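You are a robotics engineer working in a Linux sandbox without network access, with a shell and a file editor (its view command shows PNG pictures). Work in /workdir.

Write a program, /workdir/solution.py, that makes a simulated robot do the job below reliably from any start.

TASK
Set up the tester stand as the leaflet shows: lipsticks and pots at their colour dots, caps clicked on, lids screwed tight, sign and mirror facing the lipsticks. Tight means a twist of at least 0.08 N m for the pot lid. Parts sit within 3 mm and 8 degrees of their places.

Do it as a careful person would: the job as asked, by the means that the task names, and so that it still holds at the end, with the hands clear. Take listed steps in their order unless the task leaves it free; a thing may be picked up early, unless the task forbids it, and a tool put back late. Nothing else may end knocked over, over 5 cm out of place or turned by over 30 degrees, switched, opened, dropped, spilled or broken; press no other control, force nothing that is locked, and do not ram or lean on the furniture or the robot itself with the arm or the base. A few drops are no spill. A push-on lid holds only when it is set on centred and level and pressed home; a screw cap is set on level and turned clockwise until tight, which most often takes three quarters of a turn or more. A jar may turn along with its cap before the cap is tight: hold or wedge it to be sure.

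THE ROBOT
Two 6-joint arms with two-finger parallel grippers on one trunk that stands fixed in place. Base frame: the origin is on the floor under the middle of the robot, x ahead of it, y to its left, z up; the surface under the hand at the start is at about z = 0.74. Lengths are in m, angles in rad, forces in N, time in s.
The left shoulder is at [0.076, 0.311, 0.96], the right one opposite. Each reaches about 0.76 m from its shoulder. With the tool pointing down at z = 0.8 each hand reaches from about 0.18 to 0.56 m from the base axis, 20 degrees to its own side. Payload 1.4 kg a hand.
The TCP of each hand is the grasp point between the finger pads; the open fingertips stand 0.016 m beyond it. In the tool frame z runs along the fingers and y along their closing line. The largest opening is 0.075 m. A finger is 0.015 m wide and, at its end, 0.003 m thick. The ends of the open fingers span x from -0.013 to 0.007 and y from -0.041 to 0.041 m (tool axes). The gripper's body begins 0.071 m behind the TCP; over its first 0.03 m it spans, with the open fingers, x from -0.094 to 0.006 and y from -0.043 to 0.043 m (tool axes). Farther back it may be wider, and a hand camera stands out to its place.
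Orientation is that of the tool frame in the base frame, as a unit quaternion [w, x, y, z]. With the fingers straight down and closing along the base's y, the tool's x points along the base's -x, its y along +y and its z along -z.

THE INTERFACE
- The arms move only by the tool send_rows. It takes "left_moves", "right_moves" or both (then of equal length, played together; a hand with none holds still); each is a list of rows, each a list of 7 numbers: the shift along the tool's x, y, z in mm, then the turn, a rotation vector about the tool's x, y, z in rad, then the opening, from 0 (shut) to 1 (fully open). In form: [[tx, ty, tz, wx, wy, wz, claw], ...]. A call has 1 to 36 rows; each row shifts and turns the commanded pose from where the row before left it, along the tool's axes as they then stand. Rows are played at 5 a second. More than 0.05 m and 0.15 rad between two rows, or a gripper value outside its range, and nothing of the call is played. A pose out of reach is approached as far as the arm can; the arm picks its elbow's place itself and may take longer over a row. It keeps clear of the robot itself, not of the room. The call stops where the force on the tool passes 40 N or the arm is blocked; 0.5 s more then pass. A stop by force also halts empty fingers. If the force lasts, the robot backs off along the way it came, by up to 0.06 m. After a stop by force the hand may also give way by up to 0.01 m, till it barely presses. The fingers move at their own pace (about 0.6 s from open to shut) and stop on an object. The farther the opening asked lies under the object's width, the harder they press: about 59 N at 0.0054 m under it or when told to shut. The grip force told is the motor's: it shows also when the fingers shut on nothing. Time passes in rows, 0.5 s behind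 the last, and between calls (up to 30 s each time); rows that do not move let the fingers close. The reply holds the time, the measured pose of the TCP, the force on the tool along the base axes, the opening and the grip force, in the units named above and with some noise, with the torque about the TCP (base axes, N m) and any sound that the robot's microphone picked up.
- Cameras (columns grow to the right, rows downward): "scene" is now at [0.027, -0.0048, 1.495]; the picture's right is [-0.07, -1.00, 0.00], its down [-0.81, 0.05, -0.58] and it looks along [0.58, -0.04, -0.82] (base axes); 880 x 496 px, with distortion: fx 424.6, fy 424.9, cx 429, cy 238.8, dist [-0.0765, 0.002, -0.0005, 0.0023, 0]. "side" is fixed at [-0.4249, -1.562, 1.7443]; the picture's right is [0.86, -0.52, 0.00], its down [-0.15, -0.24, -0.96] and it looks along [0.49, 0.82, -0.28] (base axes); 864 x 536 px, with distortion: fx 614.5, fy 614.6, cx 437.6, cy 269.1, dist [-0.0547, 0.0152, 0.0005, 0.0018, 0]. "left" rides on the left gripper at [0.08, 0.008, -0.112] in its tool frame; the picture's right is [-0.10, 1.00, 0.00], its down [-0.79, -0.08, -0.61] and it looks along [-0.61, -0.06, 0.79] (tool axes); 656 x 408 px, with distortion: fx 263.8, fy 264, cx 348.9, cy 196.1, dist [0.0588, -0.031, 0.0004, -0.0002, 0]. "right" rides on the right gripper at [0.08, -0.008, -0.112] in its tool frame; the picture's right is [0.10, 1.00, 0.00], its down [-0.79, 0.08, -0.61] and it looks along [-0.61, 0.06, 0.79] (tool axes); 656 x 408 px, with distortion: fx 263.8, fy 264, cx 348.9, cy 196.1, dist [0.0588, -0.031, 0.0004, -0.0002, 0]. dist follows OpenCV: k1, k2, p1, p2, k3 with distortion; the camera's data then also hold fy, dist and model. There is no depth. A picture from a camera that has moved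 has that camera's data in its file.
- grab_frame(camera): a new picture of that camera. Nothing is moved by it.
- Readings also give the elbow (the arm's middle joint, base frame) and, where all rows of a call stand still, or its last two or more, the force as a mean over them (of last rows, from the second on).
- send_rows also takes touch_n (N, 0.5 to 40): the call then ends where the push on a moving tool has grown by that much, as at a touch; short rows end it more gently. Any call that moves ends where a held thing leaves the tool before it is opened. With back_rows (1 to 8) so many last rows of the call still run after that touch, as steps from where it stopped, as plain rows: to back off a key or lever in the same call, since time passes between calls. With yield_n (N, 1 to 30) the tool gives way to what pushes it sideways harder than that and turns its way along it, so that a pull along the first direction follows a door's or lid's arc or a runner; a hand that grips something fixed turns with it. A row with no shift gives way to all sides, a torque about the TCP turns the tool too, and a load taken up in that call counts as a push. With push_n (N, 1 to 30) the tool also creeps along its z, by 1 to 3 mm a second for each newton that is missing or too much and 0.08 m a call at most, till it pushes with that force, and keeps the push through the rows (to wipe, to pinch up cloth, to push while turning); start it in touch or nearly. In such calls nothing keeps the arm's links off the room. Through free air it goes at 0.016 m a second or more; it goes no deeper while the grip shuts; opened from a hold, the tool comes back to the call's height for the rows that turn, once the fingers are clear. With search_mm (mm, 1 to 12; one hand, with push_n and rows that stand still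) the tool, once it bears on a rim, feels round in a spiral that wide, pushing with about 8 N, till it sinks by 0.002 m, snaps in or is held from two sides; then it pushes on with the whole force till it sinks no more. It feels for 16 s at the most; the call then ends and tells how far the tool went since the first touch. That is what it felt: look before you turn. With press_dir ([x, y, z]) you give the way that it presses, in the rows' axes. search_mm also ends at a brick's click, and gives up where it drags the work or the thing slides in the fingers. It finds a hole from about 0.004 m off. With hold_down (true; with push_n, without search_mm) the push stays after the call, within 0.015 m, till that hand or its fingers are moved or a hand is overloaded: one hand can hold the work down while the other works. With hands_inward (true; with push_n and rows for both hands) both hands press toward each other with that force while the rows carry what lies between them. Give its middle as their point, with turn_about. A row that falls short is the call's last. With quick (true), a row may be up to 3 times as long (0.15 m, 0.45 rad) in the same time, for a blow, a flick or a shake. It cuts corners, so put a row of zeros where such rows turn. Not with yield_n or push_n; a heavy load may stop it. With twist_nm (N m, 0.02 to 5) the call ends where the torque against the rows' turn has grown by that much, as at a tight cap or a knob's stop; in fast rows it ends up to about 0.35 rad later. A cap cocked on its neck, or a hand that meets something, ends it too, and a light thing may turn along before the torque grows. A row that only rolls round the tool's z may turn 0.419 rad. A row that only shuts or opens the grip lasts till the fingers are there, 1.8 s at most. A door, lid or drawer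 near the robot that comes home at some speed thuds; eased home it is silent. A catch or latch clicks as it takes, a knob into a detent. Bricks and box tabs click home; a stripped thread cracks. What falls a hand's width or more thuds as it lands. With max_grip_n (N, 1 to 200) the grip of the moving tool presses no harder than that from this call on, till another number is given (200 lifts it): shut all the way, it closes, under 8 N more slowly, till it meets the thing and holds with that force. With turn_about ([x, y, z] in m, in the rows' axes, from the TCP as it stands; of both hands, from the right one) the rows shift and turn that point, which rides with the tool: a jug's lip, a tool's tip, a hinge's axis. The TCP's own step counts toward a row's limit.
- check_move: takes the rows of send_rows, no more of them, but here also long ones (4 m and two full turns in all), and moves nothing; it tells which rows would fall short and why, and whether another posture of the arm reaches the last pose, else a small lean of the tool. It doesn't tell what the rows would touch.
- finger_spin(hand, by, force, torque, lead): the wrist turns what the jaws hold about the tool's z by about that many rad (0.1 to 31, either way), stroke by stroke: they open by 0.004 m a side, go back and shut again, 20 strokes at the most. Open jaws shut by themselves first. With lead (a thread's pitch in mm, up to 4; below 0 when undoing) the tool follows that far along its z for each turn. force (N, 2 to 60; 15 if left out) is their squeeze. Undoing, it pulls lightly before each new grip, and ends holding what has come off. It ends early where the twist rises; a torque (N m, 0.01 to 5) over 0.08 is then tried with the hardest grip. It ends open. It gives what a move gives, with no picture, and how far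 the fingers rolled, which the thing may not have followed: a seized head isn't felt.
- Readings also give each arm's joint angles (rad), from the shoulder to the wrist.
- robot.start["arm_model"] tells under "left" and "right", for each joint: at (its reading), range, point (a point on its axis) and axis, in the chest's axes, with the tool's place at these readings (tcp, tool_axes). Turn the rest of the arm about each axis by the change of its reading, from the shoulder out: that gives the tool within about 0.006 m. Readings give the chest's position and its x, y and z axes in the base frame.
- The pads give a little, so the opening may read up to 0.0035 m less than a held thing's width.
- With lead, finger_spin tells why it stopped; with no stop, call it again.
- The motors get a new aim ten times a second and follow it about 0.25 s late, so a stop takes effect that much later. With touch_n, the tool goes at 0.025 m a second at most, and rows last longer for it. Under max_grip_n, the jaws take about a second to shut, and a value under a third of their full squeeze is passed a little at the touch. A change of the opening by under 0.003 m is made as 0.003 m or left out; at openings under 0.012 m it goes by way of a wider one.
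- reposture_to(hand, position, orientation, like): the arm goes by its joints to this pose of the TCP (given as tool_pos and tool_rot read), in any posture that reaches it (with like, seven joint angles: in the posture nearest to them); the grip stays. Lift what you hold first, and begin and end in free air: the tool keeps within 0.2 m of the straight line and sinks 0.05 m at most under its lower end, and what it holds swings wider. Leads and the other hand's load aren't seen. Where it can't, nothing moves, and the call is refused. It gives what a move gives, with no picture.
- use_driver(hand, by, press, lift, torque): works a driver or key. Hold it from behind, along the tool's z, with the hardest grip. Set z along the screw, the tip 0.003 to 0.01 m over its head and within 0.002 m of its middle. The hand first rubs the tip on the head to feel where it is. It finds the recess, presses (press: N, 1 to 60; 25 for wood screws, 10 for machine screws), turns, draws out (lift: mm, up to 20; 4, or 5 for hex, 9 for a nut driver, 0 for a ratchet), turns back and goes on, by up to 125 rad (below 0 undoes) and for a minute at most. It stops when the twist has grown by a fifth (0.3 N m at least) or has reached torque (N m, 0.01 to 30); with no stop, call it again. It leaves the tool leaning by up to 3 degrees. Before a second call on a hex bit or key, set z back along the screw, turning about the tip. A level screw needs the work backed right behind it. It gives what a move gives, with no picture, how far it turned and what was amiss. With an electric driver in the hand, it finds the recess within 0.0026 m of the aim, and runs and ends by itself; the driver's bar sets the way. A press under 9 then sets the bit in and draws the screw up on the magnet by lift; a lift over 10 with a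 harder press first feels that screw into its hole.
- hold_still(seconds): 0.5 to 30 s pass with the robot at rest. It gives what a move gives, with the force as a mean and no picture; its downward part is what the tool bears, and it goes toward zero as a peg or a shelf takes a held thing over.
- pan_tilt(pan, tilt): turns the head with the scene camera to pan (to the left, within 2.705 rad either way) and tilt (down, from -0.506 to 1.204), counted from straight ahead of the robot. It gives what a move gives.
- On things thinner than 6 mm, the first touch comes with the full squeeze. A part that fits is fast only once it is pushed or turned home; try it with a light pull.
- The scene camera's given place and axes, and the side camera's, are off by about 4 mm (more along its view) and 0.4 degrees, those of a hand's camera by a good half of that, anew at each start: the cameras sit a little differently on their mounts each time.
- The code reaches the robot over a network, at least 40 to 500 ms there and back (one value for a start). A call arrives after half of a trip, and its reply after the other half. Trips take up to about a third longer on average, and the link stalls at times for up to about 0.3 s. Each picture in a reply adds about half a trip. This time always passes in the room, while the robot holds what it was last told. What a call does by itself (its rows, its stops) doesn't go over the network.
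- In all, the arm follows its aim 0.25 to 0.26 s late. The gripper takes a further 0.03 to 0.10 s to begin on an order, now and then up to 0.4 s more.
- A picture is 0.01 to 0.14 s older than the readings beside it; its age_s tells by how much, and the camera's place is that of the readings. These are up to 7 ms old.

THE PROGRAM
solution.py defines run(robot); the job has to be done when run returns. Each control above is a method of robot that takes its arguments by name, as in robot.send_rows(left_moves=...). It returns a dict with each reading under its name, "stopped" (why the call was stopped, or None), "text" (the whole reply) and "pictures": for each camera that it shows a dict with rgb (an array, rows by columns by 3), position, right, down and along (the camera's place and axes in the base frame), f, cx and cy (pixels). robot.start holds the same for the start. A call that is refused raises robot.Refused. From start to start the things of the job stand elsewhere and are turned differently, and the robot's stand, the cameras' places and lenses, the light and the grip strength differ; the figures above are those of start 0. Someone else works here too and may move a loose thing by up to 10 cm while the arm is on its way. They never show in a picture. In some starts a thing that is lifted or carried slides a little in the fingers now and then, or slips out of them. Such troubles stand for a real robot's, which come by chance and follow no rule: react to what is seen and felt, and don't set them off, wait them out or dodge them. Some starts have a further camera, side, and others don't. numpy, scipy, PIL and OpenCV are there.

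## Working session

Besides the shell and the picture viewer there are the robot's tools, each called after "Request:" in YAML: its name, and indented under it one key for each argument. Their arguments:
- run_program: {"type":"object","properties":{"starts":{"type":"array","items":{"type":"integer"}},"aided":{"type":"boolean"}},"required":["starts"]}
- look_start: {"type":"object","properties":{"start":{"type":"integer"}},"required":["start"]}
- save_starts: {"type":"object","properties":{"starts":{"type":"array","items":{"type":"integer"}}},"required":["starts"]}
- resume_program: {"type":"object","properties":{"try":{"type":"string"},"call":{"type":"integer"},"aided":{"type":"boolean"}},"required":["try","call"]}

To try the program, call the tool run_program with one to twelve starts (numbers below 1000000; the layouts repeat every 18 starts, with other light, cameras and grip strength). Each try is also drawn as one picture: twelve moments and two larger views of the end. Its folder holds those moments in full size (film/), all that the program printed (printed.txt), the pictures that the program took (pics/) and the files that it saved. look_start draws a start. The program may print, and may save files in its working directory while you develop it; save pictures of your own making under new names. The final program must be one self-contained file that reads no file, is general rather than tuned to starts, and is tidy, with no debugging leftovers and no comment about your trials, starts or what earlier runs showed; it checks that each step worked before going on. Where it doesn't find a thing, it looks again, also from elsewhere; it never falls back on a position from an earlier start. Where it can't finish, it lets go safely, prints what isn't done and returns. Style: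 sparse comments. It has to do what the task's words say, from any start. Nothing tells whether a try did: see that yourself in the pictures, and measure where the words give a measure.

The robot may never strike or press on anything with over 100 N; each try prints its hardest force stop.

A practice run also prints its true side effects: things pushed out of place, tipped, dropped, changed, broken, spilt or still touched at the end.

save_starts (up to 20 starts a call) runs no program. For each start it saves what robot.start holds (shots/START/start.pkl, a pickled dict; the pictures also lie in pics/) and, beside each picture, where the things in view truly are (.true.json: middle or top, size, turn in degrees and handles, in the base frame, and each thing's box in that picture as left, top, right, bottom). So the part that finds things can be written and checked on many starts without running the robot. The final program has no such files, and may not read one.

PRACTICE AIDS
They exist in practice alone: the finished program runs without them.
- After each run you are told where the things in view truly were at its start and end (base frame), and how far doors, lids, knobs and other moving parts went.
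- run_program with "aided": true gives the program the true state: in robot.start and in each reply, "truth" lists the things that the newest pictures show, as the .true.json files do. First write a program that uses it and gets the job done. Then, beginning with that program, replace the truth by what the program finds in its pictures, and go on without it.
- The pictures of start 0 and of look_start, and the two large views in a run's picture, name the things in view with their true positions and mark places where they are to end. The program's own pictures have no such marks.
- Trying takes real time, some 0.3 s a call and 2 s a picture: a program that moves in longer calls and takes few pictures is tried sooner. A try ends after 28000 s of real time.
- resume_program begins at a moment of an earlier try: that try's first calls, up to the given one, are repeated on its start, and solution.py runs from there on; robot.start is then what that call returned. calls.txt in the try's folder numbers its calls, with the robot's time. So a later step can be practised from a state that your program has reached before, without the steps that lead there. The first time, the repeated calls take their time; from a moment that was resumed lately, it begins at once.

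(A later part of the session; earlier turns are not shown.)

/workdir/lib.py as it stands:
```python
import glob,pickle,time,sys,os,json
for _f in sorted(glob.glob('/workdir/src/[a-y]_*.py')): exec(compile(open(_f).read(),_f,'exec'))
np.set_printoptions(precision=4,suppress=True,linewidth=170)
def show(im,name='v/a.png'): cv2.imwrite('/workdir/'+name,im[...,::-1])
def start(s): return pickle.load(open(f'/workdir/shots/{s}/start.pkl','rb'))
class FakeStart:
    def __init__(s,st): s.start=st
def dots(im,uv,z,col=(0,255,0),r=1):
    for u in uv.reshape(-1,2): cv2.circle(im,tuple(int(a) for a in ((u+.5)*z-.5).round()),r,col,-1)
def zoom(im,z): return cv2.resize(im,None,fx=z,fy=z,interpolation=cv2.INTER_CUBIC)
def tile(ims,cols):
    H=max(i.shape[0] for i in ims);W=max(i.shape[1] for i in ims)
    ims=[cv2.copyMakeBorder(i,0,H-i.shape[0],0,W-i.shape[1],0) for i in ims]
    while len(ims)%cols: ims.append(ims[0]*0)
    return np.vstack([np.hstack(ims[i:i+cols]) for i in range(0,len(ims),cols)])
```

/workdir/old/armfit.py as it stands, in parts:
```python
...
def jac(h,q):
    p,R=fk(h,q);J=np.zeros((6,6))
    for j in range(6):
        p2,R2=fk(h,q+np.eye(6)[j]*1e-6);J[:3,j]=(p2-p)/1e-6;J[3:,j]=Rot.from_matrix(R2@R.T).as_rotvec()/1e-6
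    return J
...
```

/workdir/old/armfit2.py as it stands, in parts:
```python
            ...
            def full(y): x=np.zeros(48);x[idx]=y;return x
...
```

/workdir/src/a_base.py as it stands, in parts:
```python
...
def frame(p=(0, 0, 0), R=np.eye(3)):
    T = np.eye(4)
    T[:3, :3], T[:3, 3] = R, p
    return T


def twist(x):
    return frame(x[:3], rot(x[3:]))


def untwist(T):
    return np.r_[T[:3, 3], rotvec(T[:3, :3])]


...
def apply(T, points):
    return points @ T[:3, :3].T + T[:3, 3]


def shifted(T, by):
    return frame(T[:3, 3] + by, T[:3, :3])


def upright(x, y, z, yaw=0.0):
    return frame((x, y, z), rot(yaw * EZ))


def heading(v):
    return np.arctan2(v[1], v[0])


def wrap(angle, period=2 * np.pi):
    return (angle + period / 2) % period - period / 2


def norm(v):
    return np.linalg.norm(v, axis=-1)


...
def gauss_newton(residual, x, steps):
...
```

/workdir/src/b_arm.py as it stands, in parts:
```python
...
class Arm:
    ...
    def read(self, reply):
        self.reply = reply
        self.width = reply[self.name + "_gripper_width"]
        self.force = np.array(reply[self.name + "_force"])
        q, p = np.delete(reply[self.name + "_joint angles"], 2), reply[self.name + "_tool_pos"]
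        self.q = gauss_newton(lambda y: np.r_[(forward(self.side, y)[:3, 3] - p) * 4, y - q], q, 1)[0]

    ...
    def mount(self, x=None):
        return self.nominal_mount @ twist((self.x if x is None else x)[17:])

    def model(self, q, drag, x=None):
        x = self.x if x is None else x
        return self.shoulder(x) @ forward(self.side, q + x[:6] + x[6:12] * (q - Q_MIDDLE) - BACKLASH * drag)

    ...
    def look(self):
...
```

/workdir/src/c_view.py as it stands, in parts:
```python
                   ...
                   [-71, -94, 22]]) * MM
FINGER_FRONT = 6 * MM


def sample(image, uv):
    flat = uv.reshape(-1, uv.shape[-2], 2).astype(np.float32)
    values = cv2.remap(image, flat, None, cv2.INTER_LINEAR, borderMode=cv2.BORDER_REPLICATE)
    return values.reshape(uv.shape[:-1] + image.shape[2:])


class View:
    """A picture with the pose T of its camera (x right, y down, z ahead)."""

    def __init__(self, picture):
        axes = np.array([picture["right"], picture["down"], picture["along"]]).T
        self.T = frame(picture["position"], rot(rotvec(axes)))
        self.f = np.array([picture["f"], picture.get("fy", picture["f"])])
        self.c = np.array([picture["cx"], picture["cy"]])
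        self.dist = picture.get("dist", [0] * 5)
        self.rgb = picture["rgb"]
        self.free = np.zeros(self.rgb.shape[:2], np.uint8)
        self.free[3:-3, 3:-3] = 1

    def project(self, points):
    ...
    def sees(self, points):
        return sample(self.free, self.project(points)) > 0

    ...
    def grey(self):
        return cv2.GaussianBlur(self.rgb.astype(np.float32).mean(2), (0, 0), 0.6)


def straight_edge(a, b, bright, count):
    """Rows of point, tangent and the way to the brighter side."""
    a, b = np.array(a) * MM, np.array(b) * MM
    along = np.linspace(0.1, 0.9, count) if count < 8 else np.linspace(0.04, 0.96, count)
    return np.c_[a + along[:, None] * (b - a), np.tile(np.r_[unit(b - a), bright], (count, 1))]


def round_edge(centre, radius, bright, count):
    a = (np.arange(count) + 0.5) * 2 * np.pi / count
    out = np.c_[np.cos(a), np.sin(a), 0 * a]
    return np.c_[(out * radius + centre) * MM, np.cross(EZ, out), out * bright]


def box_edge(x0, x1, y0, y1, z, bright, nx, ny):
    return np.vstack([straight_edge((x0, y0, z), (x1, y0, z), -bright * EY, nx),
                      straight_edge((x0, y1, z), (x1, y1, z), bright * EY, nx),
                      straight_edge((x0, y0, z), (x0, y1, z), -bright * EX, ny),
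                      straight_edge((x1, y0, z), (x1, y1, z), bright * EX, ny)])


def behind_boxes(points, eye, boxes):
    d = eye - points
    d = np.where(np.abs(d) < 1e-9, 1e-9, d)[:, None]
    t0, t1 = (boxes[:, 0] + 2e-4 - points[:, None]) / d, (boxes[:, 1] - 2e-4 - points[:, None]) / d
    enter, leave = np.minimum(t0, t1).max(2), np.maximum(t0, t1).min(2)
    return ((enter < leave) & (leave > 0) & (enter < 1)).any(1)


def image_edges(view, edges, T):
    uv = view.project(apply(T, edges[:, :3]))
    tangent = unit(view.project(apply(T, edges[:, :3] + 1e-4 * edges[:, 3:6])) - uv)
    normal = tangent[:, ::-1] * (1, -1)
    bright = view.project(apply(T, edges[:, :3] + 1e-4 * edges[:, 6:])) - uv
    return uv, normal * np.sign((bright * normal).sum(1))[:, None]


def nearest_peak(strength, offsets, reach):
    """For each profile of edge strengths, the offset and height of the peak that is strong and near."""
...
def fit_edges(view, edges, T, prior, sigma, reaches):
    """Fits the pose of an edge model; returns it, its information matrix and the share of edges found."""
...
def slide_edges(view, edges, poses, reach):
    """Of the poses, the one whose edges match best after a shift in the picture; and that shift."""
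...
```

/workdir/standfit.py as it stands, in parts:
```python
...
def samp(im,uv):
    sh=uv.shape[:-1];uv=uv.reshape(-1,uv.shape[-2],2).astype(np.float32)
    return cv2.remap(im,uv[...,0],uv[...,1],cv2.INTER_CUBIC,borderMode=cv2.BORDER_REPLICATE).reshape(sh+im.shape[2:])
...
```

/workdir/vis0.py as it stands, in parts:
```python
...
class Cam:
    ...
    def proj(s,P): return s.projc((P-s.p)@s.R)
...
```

View /workdir/v/a.png

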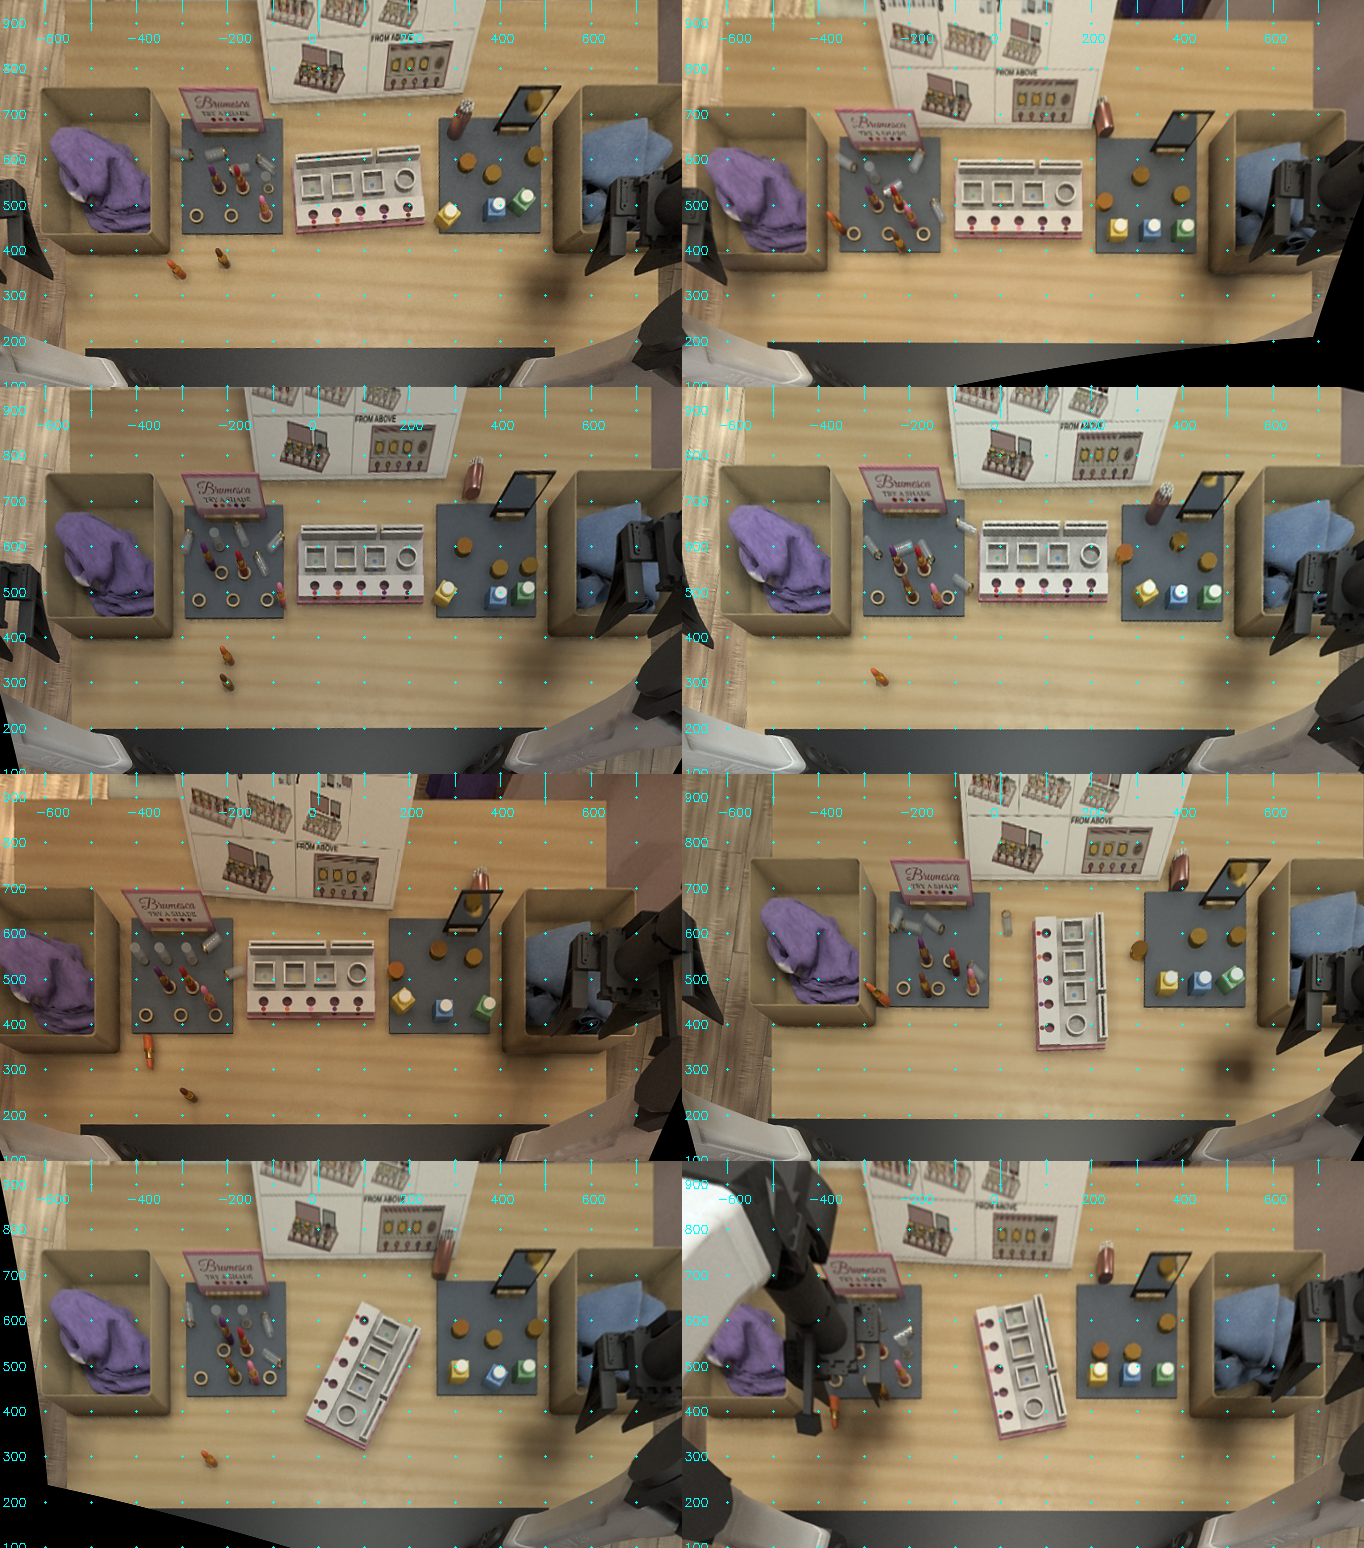

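```bash
cd /workdir; cat > src/d_stand.py <<'E'
# ---------------------------------------------------------------- the stand, in mm of its own frame

HOLES, HOLE_Y, STEP_TOP = (-100, -50, 0, 50, 100), -46, 26.4
POCKETS, RING, POCKET_Y, DECK, POCKET_TOP = (-98, -34, 30), 98, 10, 20, 34
RAILS, SLOT_Y, RAIL_TOP = ((-128.1, 32.2), (41, 131)), 63.4, 40


def stand_model():
    edges = [box_edge(-135, 135, -68.1, -24.2, STEP_TOP, -1, 30, 8),
             round_edge((RING, POCKET_Y, POCKET_TOP), 17.4, 1, 24),
             round_edge((RING, POCKET_Y, POCKET_TOP), 21.4, -1, 24)]
    boxes = [((-135, -68.1, 0), (135, -24.2, STEP_TOP)), ((-140, -75, 0), (140, 75, 6)),
             ((-135, -24, 0), (135, 55, DECK))]
    for x in HOLES:
        edges += [round_edge((x, HOLE_Y, STEP_TOP), 10, 1, 20), round_edge((x, -61.9, STEP_TOP), 4.7, 1, 10)]
    for x in POCKETS:
        edges.append(round_edge((x, POCKET_Y, DECK + 0.3), 4.6, 1, 10))
        for half, bright in ((18.8, 1), (23.1, -1)):
            edges.append(box_edge(x - half, x + half, POCKET_Y - half, POCKET_Y + half, POCKET_TOP, bright, 7, 7))
        for u, v in ((-21, 0), (21, 0), (0, -21), (0, 21)):
            a, b = (2.1, 23.1) if u else (23.1, 2.1)
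            boxes.append(((x + u - a, POCKET_Y + v - b, 0), (x + u + a, POCKET_Y + v + b, POCKET_TOP)))
    for x0, x1 in RAILS:
        count = int((x1 - x0) / 8)
        edges += [box_edge(x0, x1, 55.5, 72.9, RAIL_TOP, -1, count, 4),
                  box_edge(x0 + 4.1, x1 - 4.1, 60.9, 65.8, RAIL_TOP, 1, count, 2)]
        boxes.append(((x0, 55.5, 0), (x1, 72.9, RAIL_TOP)))
    return np.vstack(edges), np.array(boxes) * MM


STAND_EDGES, STAND_BOXES = stand_model()


def finger_edges(width):
    back = np.array([[15.5, 3], [16, -3], [8, -8], [0, -14], [-10, -22], [-22, -33]], float)
    thick = np.array([[15, 2.0], [5, 3.3], [-5, 4.8], [-15, 7]], float)
    edges = []
    for side in (-1, 1):
        y = side * width / MM / 2
        edges.append(straight_edge((6, y + side * 0.3, 16), (6, y + side * 1.7, 16), EZ, 3))
        edges += [straight_edge((a[1], y, a[0]), (b[1], y, b[0]), -side * EY, 5) for a, b in zip(back, back[1:])]
        edges += [straight_edge((6, y + side * a[1], a[0]), (6, y + side * b[1], b[0]), side * EY, 6)
                  for a, b in zip(thick, thick[1:])]
    return np.vstack(edges)


def stand_edges_in(view, T):
    points = STAND_EDGES[:, :3]
    return STAND_EDGES[view.sees(apply(T, points)) & ~behind_boxes(points, apply(inv(T), view.T[:3, 3]), STAND_BOXES)]


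def fit_stand(view, prior, sigma, slide=0):
    """The stand's pose near the prior, its information matrix, and the share of its edges that match."""
    T, reaches = prior, (3, 2, 1.5, 1.5)
    if slide:
        along, eye = view.T[:3, 2], view.T[:3, 3]
        turns = np.radians(np.arange(-2, 2.1, 2) if slide < 25 else np.arange(-8, 8.1, 2))
        poses = [frame(eye + along * depth, rot(along * turn)) @ frame(-eye) @ prior
                 for turn in turns for depth in ((0,) if slide < 25 else (-0.012, 0, 0.012))]
        edges = STAND_EDGES[~behind_boxes(STAND_EDGES[:, :3], apply(inv(T), eye), STAND_BOXES)]
        T, shift = slide_edges(view, edges[::2], poses, slide)
        points = apply(T, edges[::25, :3])
        goal = view.project(points) + shift
        swing = gauss_newton(lambda w: (view.project((points - eye) @ rot(w).T + eye) - goal).ravel(), np.zeros(3), 2)[0]
        T, reaches = frame(eye, rot(swing)) @ frame(-eye) @ T, (6, 5, 4, 3) + reaches
    edges = stand_edges_in(view, T)
    if len(edges) < 40:
        return prior, np.zeros((6, 6)), 0.0
    return fit_edges(view, edges, T, prior, sigma, reaches)


def flattened(T):
    return upright(T[0, 3], T[1, 3], TABLE, heading(T[:3, 0]))


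class Floor:
    """A grid over the table on which pictures are laid flat."""

    def __init__(self, cell, x=(0.16, 0.82), y=(-0.66, 0.58)):
        self.cell = cell
        self.xy = np.dstack(np.meshgrid(np.arange(*x, cell), np.arange(*y, cell), indexing="ij"))

    def pixels(self, view, z):
        return view.project(np.dstack([self.xy, np.full(self.xy.shape[:2], z)]))

    def best(self, image, shape, radius, yaws):
        """Score, x, y and yaw of the best match for each yaw; shape gives the template from its own x and y."""
        grid = np.arange(-int(radius / self.cell), int(radius / self.cell) + 1) * self.cell
        x, y = np.meshgrid(grid, grid, indexing="ij")
        for yaw in yaws:
            kernel = shape(np.cos(yaw) * x + np.sin(yaw) * y, np.cos(yaw) * y - np.sin(yaw) * x)
            score = cv2.filter2D(image, -1, np.float32(kernel / np.abs(kernel).sum()))
            at = np.unravel_index(score.argmax(), score.shape)
            yield score[at], *self.xy[at], yaw


def framed(half_x, half_y, rim):
    """Template of a rectangle against its surroundings."""
    def shape(x, y):
        out = np.maximum(np.abs(x) - half_x, np.abs(y) - half_y)
        inside, outside = (out < 0) & (out > -2 * rim), (out > 0) & (out < rim)
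        return inside / inside.sum() - outside / outside.sum()
    return shape


def find_stand(view):
    floor = Floor(4 * MM)
    blue = np.log(sample(view.rgb[..., 2].astype(np.float32), floor.pixels(view, TABLE + 0.025)) + 20)
    guesses = sorted(floor.best(blue, framed(0.136, 0.072, 0.014), 0.18, np.radians(np.arange(0, 180, 3))))
    sigma = (0.03, 0.03, 0.005, 0.007, 0.007, 0.2)
    for _, x, y, yaw in guesses[:-13:-3]:
        fits = [fit_stand(view, upright(x, y, TABLE, yaw + turn), sigma, 8) for turn in (0, np.pi)]
        T, _, share = max(fits, key=lambda fit: fit[2])
        if share > 0.5:
            return T
    return None


def calibrate(arm, sightings, stands):
    """Fits the arm's model to sightings of the stand, and of the fingers (those without a stand)."""
    n = len(arm.x)

    def residual(y):
        x, slack = y[:n], y[n:].reshape(-1, 3)
        rows = [x / CALIBRATION_SIGMA, (slack / (0.0015, 0.0015, 0.004)).ravel()]
        for k, q, drag, seen, root in sightings:
            target = inv(arm.mount(x))
            if k is not None:
                target = target @ inv(arm.model(q, drag, x)) @ stands[k] @ upright(*slack[k, :2], 0, slack[k, 2])
            rows.append(root @ untwist(inv(seen) @ target))
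        return np.concatenate(rows)

    y = gauss_newton(residual, np.r_[arm.x, np.zeros(3 * len(stands))], 2)[0]
    arm.x = y[:n]
    return norm(residual(y)[len(y):].reshape(-1, 6))


def sighting(k, view, T, H, noise):
    covariance = np.linalg.inv(H / 0.25 + np.eye(6)) + np.diag(np.square(noise))
    return k, view.q, view.drag, inv(view.T) @ T, np.linalg.cholesky(np.linalg.inv(covariance)).T


E
cat > t.py <<'E'
from lib import *
for s in range(18):
    st=start(s);v=View(st['pictures']['scene']);t=time.time();T=find_stand(v);t=time.time()-t
    tr=[x for x in json.load(open(f'shots/{s}/pics/000_scene.true.json'))['things'] if x['name']=='tester stand'][0]
    if T is None: print(s,None);continue
    sh=fit_stand(v,T,[.01]*6)[2]
    print(s,((T[:3,3]-[*tr['centre'][:2],.74])*1e3).round(1),np.degrees(wrap(heading(T[:3,0])-np.radians(tr['yaw'])-np.pi*0)).round(1),np.degrees(T[:2,2]).round(2),round(sh,2),round(t,2))
E
python t.py
```

```text
0 None
1 None
2 None
3 None
4 None
5 None
6 [8.2 8.5 1.5] 0.6 [-0.07 -0.07] 0.96 0.88
7 None
8 None
9 None
10 None
11 [-10.3   6.4   3.4] 0.0 [-0.19 -0.02] 0.97 0.42
12 None
13 None
14 None
15 None
16 None
17 None
```

```bash
cd /workdir; cat > t.py <<'E'
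from lib import *
for s in range(4):
    st=start(s);view=View(st['pictures']['scene'])
    floor = Floor(4 * MM)
    blue = np.log(sample(view.rgb[..., 2].astype(np.float32), floor.pixels(view, TABLE + 0.025)) + 20)
    guesses = sorted(floor.best(blue, framed(0.136, 0.072, 0.014), 0.18, np.radians(np.arange(0, 180, 3))))
    print(np.array(guesses[-3:]))
    _,x,y,yaw=guesses[-1]
    print([fit_stand(view, upright(x, y, TABLE, yaw + turn), (0.03, 0.03, 0.005, 0.007, 0.007, 0.2), 8)[2] for turn in (0, np.pi)])
E
python t.py
```

```text
[[ 0.165   0.6    -0.652   1.5184]
 [ 0.1695  0.596  -0.648   1.6232]
 [ 0.1986  0.596  -0.648   1.5708]]
[np.float64(0.17580645161290323), np.float64(0.16612903225806452)]
[[ 0.1677  0.796  -0.168   0.1047]
 [ 0.1695  0.8    -0.168   0.1571]
 [ 0.1836  0.512  -0.42    0.    ]]
[np.float64(0.16612903225806452), np.float64(0.15483870967741936)]
[[0.2747 0.816  0.576  1.7279]
 [0.2813 0.816  0.576  1.3614]
 [0.2813 0.816  0.576  1.7802]]
[np.float64(0.10801963993453355), np.float64(0.09656301145662848)]
[[ 0.1419  0.54   -0.66    1.5184]
 [ 0.1419  0.54   -0.66    1.6232]
 [ 0.1654  0.544  -0.66    1.5708]]
[np.float64(0.087248322147651), np.float64(0.09345794392523364)]
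```

```bash
cd /workdir; cat > t.py <<'E'
from lib import *
import vis0
for s in range(18):
    st=start(s);v=View(st['pictures']['scene']);th=json.load(open(f'shots/{s}/pics/000_scene.true.json'))['things']
    tr=[x for x in th if x['name']=='tester stand'][0];sg=[x for x in th if x['name']=='tester mirror']
    T=fit_stand(v,upright(*tr['centre'][:2],.74,np.radians(tr['yaw'])),(0.03, 0.03, 0.005, 0.007, 0.007, 0.2),8)[0]
    c=lambda P:np.median(sample(v.rgb,v.project(np.array(P))),0)
    w=c(apply(T,np.array([[x,y,.0264] for x in (-.075,-.025,.025,.075) for y in (-.055,-.045,-.035)])))
    wood=c([[x,y,.74] for x in np.arange(.22,.36,.02) for y in np.arange(-.3,.3,.03)])
    m=sg[0]['centre'] if sg else [.655,-.415];mat=c([[m[0]-x,m[1]+y,.746] for x in np.arange(.02,.2,.02) for y in np.arange(-.04,.13,.02)])
    print(s,w,wood,mat,(wood/w).round(2),(mat/w).round(2),(mat/wood).round(2))
import standfit
D,V=pickle.load(open('standfit2.pkl','rb'))
for i in range(0,208,13):
    v=V[i];c=lambda P:np.median(standfit.samp(v['c'].rgb,v['c'].proj(np.array(P))),0)
    w=c(np.array([[x,y,.0264] for x in (-.075,-.025,.025,.075) for y in (-.055,-.045,-.035)])@v['R'].T+v['t']);print(v['s'],v['h'],w,(w/w[1]).round(2),v['c'].rgb.mean().round())
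E
python t.py
```

```text
0 [210.5 199.  183. ] [186.5 159.  116. ] [85. 87. 85.] [0.89 0.8  0.63] [0.4  0.44 0.46] [0.46 0.55 0.73]
1 [214.5 206.  187.5] [188.  160.  115.5] [67. 71. 59.] [0.88 0.78 0.62] [0.31 0.34 0.31] [0.36 0.44 0.51]
2 [204.  192.5 178. ] [178. 151. 112.] [80. 82. 81.] [0.87 0.78 0.63] [0.39 0.43 0.46] [0.45 0.54 0.72]
3 [225.  214.5 192.5] [201. 170. 121.] [91. 93. 88.] [0.89 0.79 0.63] [0.4  0.43 0.46] [0.45 0.55 0.73]
4 [215. 197. 173.] [188. 153. 108.] [85. 83. 80.] [0.87 0.78 0.62] [0.4  0.42 0.46] [0.45 0.54 0.74]
5 [182.5 178.5 170. ] [161. 141. 106.] [73. 79. 78.] [0.88 0.79 0.62] [0.4  0.44 0.46] [0.45 0.56 0.74]
6 [205. 196. 179.] [178. 152. 110.] [79. 83. 81.] [0.87 0.78 0.61] [0.39 0.42 0.45] [0.44 0.55 0.74]
7 [175.  158.  141.5] [151. 122.  86.] [68. 66. 63.] [0.86 0.77 0.61] [0.39 0.42 0.45] [0.45 0.54 0.73]
8 [218. 212. 193.] [185.5 161.  117. ] [87. 92. 83.] [0.85 0.76 0.61] [0.4  0.43 0.43] [0.47 0.57 0.71]
9 [197.5 188.5 173. ] [175.  148.5 111. ] [80. 83. 83.] [0.89 0.79 0.64] [0.41 0.44 0.48] [0.46 0.56 0.75]
10 [218.  220.  208.5] [192. 172. 132.] [86. 94. 96.] [0.88 0.78 0.63] [0.39 0.43 0.46] [0.45 0.55 0.73]
11 [188. 167. 143.] [162. 129.  86.] [74. 71. 66.] [0.86 0.77 0.6 ] [0.39 0.43 0.46] [0.46 0.55 0.77]
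12 [255. 246. 220.] [228.5 195.  141.5] [107. 111. 105.] [0.9  0.79 0.64] [0.42 0.45 0.48] [0.47 0.57 0.74]
13 [183. 178. 167.] [160. 139. 104.] [73. 75. 77.] [0.87 0.78 0.62] [0.4  0.42 0.46] [0.46 0.54 0.74]
14 [203.  201.5 188. ] [185. 161. 120.] [91. 96. 94.] [0.91 0.8  0.64] [0.45 0.48 0.5 ] [0.49 0.6  0.78]
15 [206. 197. 184.] [184.  156.5 113. ] [73. 74. 67.] [0.89 0.79 0.61] [0.35 0.38 0.36] [0.4  0.47 0.59]
16 [203.  199.5 187. ] [174.  153.  114.5] [80. 86. 85.] [0.86 0.77 0.61] [0.39 0.43 0.45] [0.46 0.56 0.74]
17 [219.  211.5 195. ] [197. 169. 124.] [90. 94. 93.] [0.9  0.8  0.64] [0.41 0.44 0.48] [0.46 0.56 0.75]
10 left [185. 177. 161.] [1.05 1.   0.91] 100.0
10 left [166.5 158.  143.5] [1.05 1.   0.91] 85.0
10 right [179.  167.  148.5] [1.07 1.   0.89] 106.0
10 right [184.  169.5 149. ] [1.09 1.   0.88] 130.0
6 left [181.5 170.  155.5] [1.07 1.   0.91] 99.0
6 left [154. 143. 131.] [1.08 1.   0.92] 94.0
6 right [174. 169. 158.] [1.03 1.   0.93] 90.0
6 right [194.5 190.  177.5] [1.02 1.   0.93] 107.0
9 left [206.5 193.5 177.5] [1.07 1.   0.92] 107.0
9 left [180. 167. 153.] [1.08 1.   0.92] 103.0
9 right [183.  169.5 152. ] [1.08 1.   0.9 ] 110.0
9 right [181.  163.5 146. ] [1.11 1.   0.89] 131.0
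13 left [186.  176.5 166. ] [1.05 1.   0.94] 98.0
13 left [138.  130.5 121.5] [1.06 1.   0.93] 75.0
13 right [125.  110.5 100.5] [1.13 1.   0.91] 109.0
13 right [157.  143.  133.5] [1.1  1.   0.93] 96.0
```

```bash
cd /workdir; python - <<'E'
s=open('src/c_view.py').read()
s=s.replace('''        self.rgb = picture["rgb"]
''','''        self.rgb = balanced(picture["rgb"])
''')
s=s.replace('''class View:''','''def balanced(rgb):
    """The picture with its colours scaled so that the table top looks like WOOD."""
    pixels = rgb[::4, ::4].reshape(-1, 3) + 1.0
    green, blue = pixels[:, 1] / pixels[:, 0], pixels[:, 2] / pixels[:, 0]
    wood = pixels[(np.abs(green - 0.84) < 0.1) & (np.abs(blue - 0.6) < 0.13) & (pixels[:, 0] > 60)]
    if len(wood) < 200:
        return rgb
    bright = wood[wood[:, 0] >= np.median(wood[:, 0])]
    return np.clip(rgb * (WOOD / np.median(bright, 0)).astype(np.float32) + 0.5, 0, 255).astype(np.uint8)


class View:''')
s=s.replace('''FINGER_FRONT = 6 * MM
''','''FINGER_FRONT = 6 * MM
WOOD = np.array([180, 160, 128])
''')
open('src/c_view.py','w').write(s)
s=open('src/d_stand.py').read()
s=s.replace('''    blue = np.log(sample(view.rgb[..., 2].astype(np.float32), floor.pixels(view, TABLE + 0.025)) + 20)
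    guesses = sorted(floor.best(blue, framed''','''    blue = sample(view.rgb[..., 2].astype(np.float32), floor.pixels(view, TABLE + 0.025))
    white = np.clip((blue - 135) / 30, 0, 1)
    guesses = sorted(floor.best(white, framed''')
s=s.replace("inside, outside = (out < 0) & (out > -2 * rim), (out > 0) & (out < rim)","inside, outside = out < 0, (out > 0) & (out < rim)")
open('src/d_stand.py','w').write(s)
E
cat > t.py <<'E'
from lib import *
for s in range(18):
    st=start(s);v=View(st['pictures']['scene']);t=time.time();T=find_stand(v);t=time.time()-t
    tr=[x for x in json.load(open(f'shots/{s}/pics/000_scene.true.json'))['things'] if x['name']=='tester stand'][0]
    if T is None: print(s,None);continue
    sh=fit_stand(v,T,[.01]*6)[2]
    print(s,((T[:3,3]-[*tr['centre'][:2],.74])*1e3).round(1),np.degrees(wrap(heading(T[:3,0])-np.radians(tr['yaw'])-np.pi*0)).round(1),np.degrees(T[:2,2]).round(2),round(sh,2),round(t,2))
E
python t.py
```

```text
0 [-4.8 -2.1  4.4] 0.2 [-0.18  0.07] 0.98 0.39
1 None
2 None
3 [5.6 1.5 1.3] -0.2 [-0.23 -0.08] 0.96 0.4
4 [ 6.7 -1.8 -0.8] 0.0 [0.   0.07] 0.95 0.39
5 [ 9.6 -1.5 -9.8] 0.2 [-0.11  0.11] 0.97 0.36
6 [8.2 8.5 1.6] 0.6 [-0.07 -0.08] 0.96 0.44
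7 [-0.5 10.7 -4.8] -0.1 [ 0.08 -0.15] 0.96 0.46
8 [-0.5 -0.3 -7. ] 0.5 [ 0.32 -0.03] 0.93 0.46
9 None
10 [ 4.2 -1.7  5.9] -0.1 [-0.39  0.06] 0.96 0.45
11 [-10.3   6.4   3.4] 0.0 [-0.18 -0.02] 0.98 0.44
12 [ 5.5  0.3 -4.2] 0.2 [0.07 0.04] 0.93 0.4
13 [-0.3 -6.1 -3.3] -0.5 [ 0.04 -0.01] 0.94 0.59
14 [ 0.6 -1.3  1.9] 0.1 [-0.09  0.15] 0.98 0.81
15 None
16 [ 0.8  2.4 -2.7] -0.1 [0.07 0.05] 0.93 0.47
17 [-7.9 -4.6 -2.9] -0.4 [0.17 0.06] 0.91 0.45
```

```bash
cd /workdir; cat > t.py <<'E'
from lib import *
o=[]
for s in (2,9):
    st=start(s);view=View(st['pictures']['scene'])
    floor = Floor(4 * MM)
    blue = sample(view.rgb[..., 2].astype(np.float32), floor.pixels(view, TABLE + 0.025));white = np.clip((blue - 135) / 30, 0, 1)
    guesses = sorted(floor.best(white, framed(0.136, 0.072, 0.014), 0.18, np.radians(np.arange(0, 180, 3))))
    print(np.array(guesses[-8:]))
    _,x,y,yaw=guesses[-1]
    print([fit_stand(view, upright(x, y, TABLE, yaw + turn), (0.03, 0.03, 0.005, 0.007, 0.007, 0.2), 8)[2] for turn in (0, np.pi)])
E
python t.py
```

```text
[[ 0.2724  0.816  -0.136   0.1571]
 [ 0.2724  0.816  -0.136   2.9845]
 [ 0.2754  0.812  -0.132   0.0524]
 [ 0.2755  0.52   -0.092   1.5708]
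 [ 0.2765  0.808  -0.136   3.0892]
 [ 0.2771  0.816  -0.136   3.0369]
 [ 0.2773  0.812  -0.132   0.1047]
 [ 0.2829  0.808  -0.14    0.    ]]
[np.float64(0.16828478964401294), np.float64(0.2159090909090909)]
[[ 0.2596  0.816  -0.028   0.1571]
 [ 0.2596  0.816  -0.028   2.9845]
 [ 0.2605  0.516  -0.092   1.5708]
 [ 0.2607  0.816  -0.024   0.1047]
 [ 0.2615  0.812  -0.024   3.0369]
 [ 0.2615  0.816  -0.02    0.0524]
 [ 0.2617  0.812  -0.02    3.0892]
 [ 0.2681  0.8    -0.02    0.    ]]
[np.float64(0.16612903225806452), np.float64(0.21844660194174756)]
```

```bash
cd /workdir; python - <<'E'
s=open('src/d_stand.py').read()
s=s.replace("def best(self, image, shape, radius, yaws):","def best(self, image, shape, radius, yaws, allowed):")
s=s.replace("score = cv2.filter2D(image, -1, np.float32(kernel / np.abs(kernel).sum()))","score = cv2.filter2D(image, -1, np.float32(kernel)) * allowed")
s=s.replace('''    blue = sample(view.rgb[..., 2].astype(np.float32), floor.pixels(view, TABLE + 0.025))
    white = np.clip((blue - 135) / 30, 0, 1)
    guesses = sorted(floor.best(white, framed(0.136, 0.072, 0.014), 0.18, np.radians(np.arange(0, 180, 3))))
''','''    red, _, blue = cv2.split(sample(view.rgb.astype(np.float32), floor.pixels(view, TABLE + 0.025)))
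    white = np.clip((blue / (red + 1) - 0.78) / 0.12, 0, 1) * np.clip((blue - 108) / 20, 0, 1)
    yaws, allowed = np.radians(np.arange(0, 180, 3)), floor.xy[..., 0] < 0.68
    guesses = sorted(floor.best(white, framed(0.136, 0.072, 0.014), 0.18, yaws, allowed))
''')
open('src/d_stand.py','w').write(s)
E
cat > t.py <<'E'
from lib import *
for s in (1,2,9,15,0,7):
    st=start(s);v=View(st['pictures']['scene']);t=time.time();T=find_stand(v);t=time.time()-t
    print(s,T is not None)
# finger outline: bundle over many pictures
import standfit
D,V=pickle.load(open('standfit2.pkl','rb'))
bad=0;sh=[];t=time.time()
for run in (10,6,9,13):
    log,pics=pickle.load(open(f'runs/004_start{run}/log.pkl','rb'))
    for h in ('left','right'):
        ps=[p for p in pics if p['cam']==h];W=[v for v in V if v['s']==run and v['h']==h]
        for p,w in list(zip(ps,W))[::2]:
            a=Arm(FakeStart(p['r']),h);a.robot.grab_frame=lambda camera:dict(pictures={h:p['pic']});v=a.look()
            S=frame(w['t'],w['R']);T,H,share=fit_stand(v,S,(.05,.05,.05,.2,.2,.2),55)
            e=untwist(inv(inv(v.T)@T)@inv(frame(w['c'].p,w['c'].R))@S);sh.append(share)
            if norm(e[:3])>.002 or share<.6: print(run,h,e*1e3,round(share,2))
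print(np.round(sorted(sh),2),(time.time()-t)/len(sh))
E
python t.py
```

```text
1 True
2 True
9 True
15 True
0 True
7 True
[0.8  0.81 0.81 0.82 0.82 0.83 0.83 0.84 0.84 0.84 0.84 0.84 0.85 0.85 0.86 0.86 0.86 0.87 0.87 0.87 0.88 0.88 0.89 0.89 0.89 0.89 0.9  0.9  0.9  0.9  0.9  0.9  0.91
 0.91 0.91 0.91 0.91 0.91 0.91 0.92 0.92 0.92 0.92 0.92 0.92 0.93 0.93 0.93 0.93 0.93 0.93 0.93 0.93 0.94 0.94 0.94 0.94 0.94 0.94 0.94 0.94 0.94 0.94 0.95 0.95 0.95
 0.95 0.95 0.95 0.95 0.95 0.95 0.95 0.95 0.95 0.95 0.95 0.95 0.95 0.95 0.95 0.95 0.95 0.96 0.96 0.96 0.96 0.96 0.96 0.96 0.96 0.96 0.96 0.96 0.96 0.97 0.97 0.97 0.97
 0.97 0.97 0.98 0.98 0.98] 0.3026198744773865
```

```bash
cd /workdir; cat > t.py <<'E'
from lib import *
def fe(width,p):
    back = np.array([[16, p[0]], [8, p[1]], [0, p[2]], [-10, p[3]], [-22, p[4]]], float)
    thick = np.array([[15, p[5]], [5, p[6]], [-5, p[7]], [-15, p[8]],[-25,p[9]]], float)
    edges = []
    for side in (-1, 1):
        y = side * (width / MM+p[10]) / 2
        edges.append(straight_edge((6, y + side * 0.4, p[11]), (6, y + side * 1.4, p[11]), EZ, 2))
        edges.append(straight_edge((4, y, 16), (p[0], y, 16), -side * EY, 3))
        edges += [straight_edge((a[1], y, a[0]), (b[1], y, b[0]), -side * EY, 5) for a, b in zip(back, back[1:])]
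        edges += [straight_edge((6, y + side * a[1], a[0]), (6, y + side * b[1], b[0]), side * EY, 5) for a, b in zip(thick, thick[1:])]
    return np.vstack(edges)
p=np.array([-3,-8,-14,-22,-33,2,3.3,4.8,7,11,0,16.])
G=[]
def mk(pic,r,h):
    a=Arm(FakeStart(r),h);v=View(pic);v.T=a.nominal_mount;v.width=a.width;return v
for run in (6,13):
    log,pics=pickle.load(open(f'runs/005_start{run}/log.pkl','rb'))
    for h in ('left','right'): G.append([mk(q['pic'],q['r'],h) for q in pics if q['cam']==h and q['tag']=='fing' and q['r'][h+'_gripper_width']>.015])
for s in range(18):
    st=start(s)
    for h in ('left','right'): G.append([mk(st['pictures'][h],st,h)])
sig=np.array([.004]*3+[.006]*3);Ts=[];ok=[]
for g in G:
    v=g[0];E=fe(v.width,p);poses=[frame(v.T[:3,2]*d) for d in np.arange(-.009,.01,.003)]
    T,sh=slide_edges(v,E,poses,20);T=shifted(T,v.T[:3,:2]@(sh/v.f*.145))
    T,H,share=fit_edges(v,E,T,np.eye(4),sig,(4,3,2,1.5));Ts.append(T);ok.append(share)
print(np.round(ok,2))
for it in range(8):
    HH=np.eye(len(p))*.05;b=np.zeros(len(p));ok=[]
    for k,g in enumerate(G):
        T=Ts[k];Jc=[];Jd=[];M=[];W=[]
        for v in g:
            E=fe(v.width,p);uv,n=image_edges(v,E,T);reach=2.;off=np.arange(-reach-1,reach+1.01,.5)
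            pr=sample(v.grey(),uv[:,None]+off[:,None]*n[:,None]);m,hh=nearest_peak(pr[:,2:]-pr[:,:-2],off[1:-1],reach)
            Jc.append(np.stack([((v.project(apply(T@twist(1e-5*e),E[:,:3]))-uv)*n).sum(1)/1e-5 for e in np.eye(6)],1))
            Jd.append(np.stack([((v.project(apply(T,fe(v.width,p+.01*e)[:,:3]))-uv)*n).sum(1)/.01 for e in np.eye(len(p))],1))
            M.append(m);W.append(np.clip((hh-3)/10,0,1)/(1+(m/(1. if it<4 else .5))**2)/.2**2)
        Jc,Jd,M,W=map(np.concatenate,(Jc,Jd,M,W));ok.append((np.abs(M)<.5).mean())
        A=Jc.T@(Jc*W[:,None])+np.diag(sig**-2);gc=Jc.T@(W*M)-untwist(T)/sig**2;B=Jc.T@(Jd*W[:,None])
        Ts[k]=T@twist(np.linalg.solve(A,gc))
        if ok[-1]>.6 or it<2: HH+=Jd.T@(Jd*W[:,None])-B.T@np.linalg.solve(A,B);b+=Jd.T@(W*M)-B.T@np.linalg.solve(A,gc)
    p=p+np.linalg.solve(HH,b);print(p.round(2),np.mean(ok).round(2))
X=np.array([untwist(T) for T in Ts])[np.array(ok)>.7];print(len(X),X.mean(0)*1e3,X.std(0)*1e3)
o=[]
for k in (0,1,2,3):
    v=G[k][3];im=zoom(v.rgb,6);dots(im,v.project(apply(Ts[k],fe(v.width,p)[:,:3])),6);o.append(im[130*6:230*6,270*6:400*6])
show(tile(o,2))
E
python t.py
```

```text
[0.72 0.76 0.67 0.73 0.62 0.72 0.61 0.7  0.66 0.62 0.67 0.62 0.69 0.69 0.58 0.63 0.52 0.7  0.7  0.62 0.7  0.51 0.68 0.66 0.64 0.64 0.64 0.56 0.58 0.53 0.62 0.68 0.57
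 0.66 0.64 0.72 0.58 0.54 0.74 0.64]
[ -1.7  -11.2  -18.28 -25.87 -33.55   1.74   3.73   5.49   7.5   11.7    0.63  18.12] 0.55
[ -2.63 -13.52 -19.5  -25.95 -33.52   1.82   3.8    5.48   7.46  11.92   0.78  20.58] 0.22
[ -4.65 -13.62 -19.83 -26.2  -34.04   1.83   3.83   5.41   7.41  11.78   0.89  21.24] 0.7
[ -5.49 -13.43 -19.94 -26.3  -34.13   1.9    3.87   5.41   7.47  11.78   0.93  21.62] 0.85
[ -5.69 -13.25 -19.91 -26.22 -34.06   1.93   3.86   5.43   7.51  11.84   0.94  21.83] 0.86
[ -5.75 -13.23 -19.89 -26.22 -34.02   1.95   3.87   5.45   7.54  11.88   0.94  21.99] 0.86
[ -5.76 -13.23 -19.89 -26.23 -34.02   1.97   3.88   5.46   7.56  11.89   0.93  22.1 ] 0.87
[ -5.76 -13.2  -19.88 -26.2  -34.01   1.98   3.89   5.47   7.58  11.92   0.92  22.28] 0.87
40 [ 0.884  -0.4286  0.9213  1.8057 -7.4781  1.295 ] [2.3704 1.5242 2.4188 4.0119 2.6154 4.6244]
```

View /workdir/v/a.png

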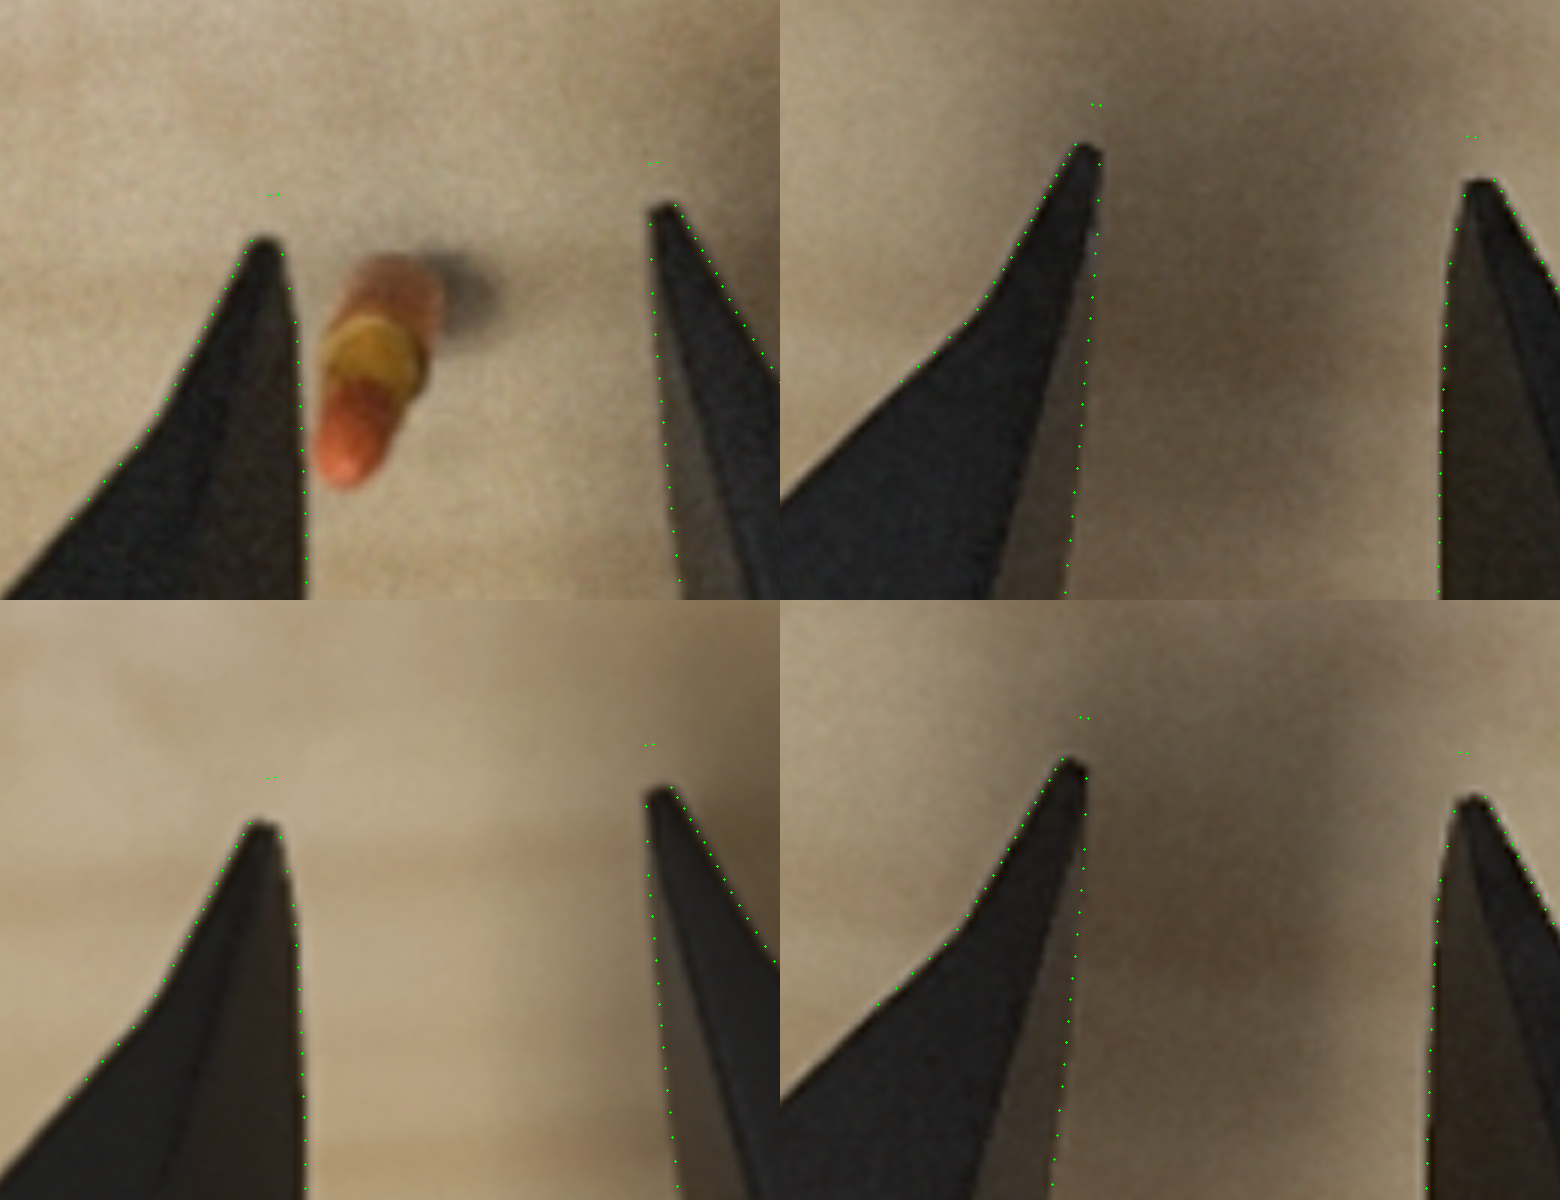

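```bash
cd /workdir; python - <<'E'
s=open('t.py').read()
s=s.replace("(6, y + side * 0.4, p[11]), (6, y + side * 1.4, p[11]), EZ, 2)","(6, y + side * 0.5, 16), (6, y + side * 1.3, 16), EZ, 3)")
s=s.replace("p=np.array([-3,-8,-14,-22,-33,2,3.3,4.8,7,11,0,16.])","p=np.array([-5,-12,-18,-25,-34,2,3.8,5.4,7.5,11.8,.8,0.])")
s=s.replace("straight_edge((6, y + side * a[1], a[0]), (6, y + side * b[1], b[0]), side * EY, 5)","straight_edge((6+p[11]*(16-a[0])/40, y + side * a[1], a[0]), (6+p[11]*(16-b[0])/40, y + side * b[1], b[0]), side * EY, 5)")
s=s.replace("range(8):","range(6):").replace("show(tile(o,2))","show(tile(o,2)[::2,::2])")
open('t.py','w').write(s)
E
python t.py
```

```text
[0.85 0.92 0.87 0.87 0.76 0.82 0.78 0.83 0.77 0.76 0.8  0.78 0.82 0.84 0.76 0.79 0.72 0.78 0.79 0.88 0.88 0.82 0.79 0.79 0.78 0.78 0.73 0.78 0.82 0.84 0.78 0.79 0.76
 0.83 0.95 0.88 0.77 0.77 0.89 0.75]
[ -4.98 -12.63 -19.18 -25.64 -33.33   2.19   3.98   5.41   7.27  11.34   0.9    1.05] 0.75
[ -4.96 -12.69 -19.1  -25.38 -33.01   2.42   4.06   5.43   7.14  11.1    0.88   1.51] 0.46
[ -4.81 -12.23 -18.76 -25.   -32.57   2.82   4.27   5.55   7.18  11.01   0.85   2.05] 0.72
[ -4.84 -12.25 -18.77 -24.71 -32.29   2.89   4.29   5.66   7.33  11.29   0.8    1.95] 0.57
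[ -4.81 -12.19 -18.71 -24.85 -32.45   2.93   4.31   5.59   7.26  11.04   0.82   2.11] 0.88
[ -4.85 -12.17 -18.71 -24.92 -32.54   2.94   4.32   5.59   7.27  11.05   0.83   2.09] 0.89
40 [-0.1927 -0.4206  0.6441  1.8958  0.1334  1.692 ] [2.3861 1.5159 2.4279 5.6841 3.0597 3.0931]
```

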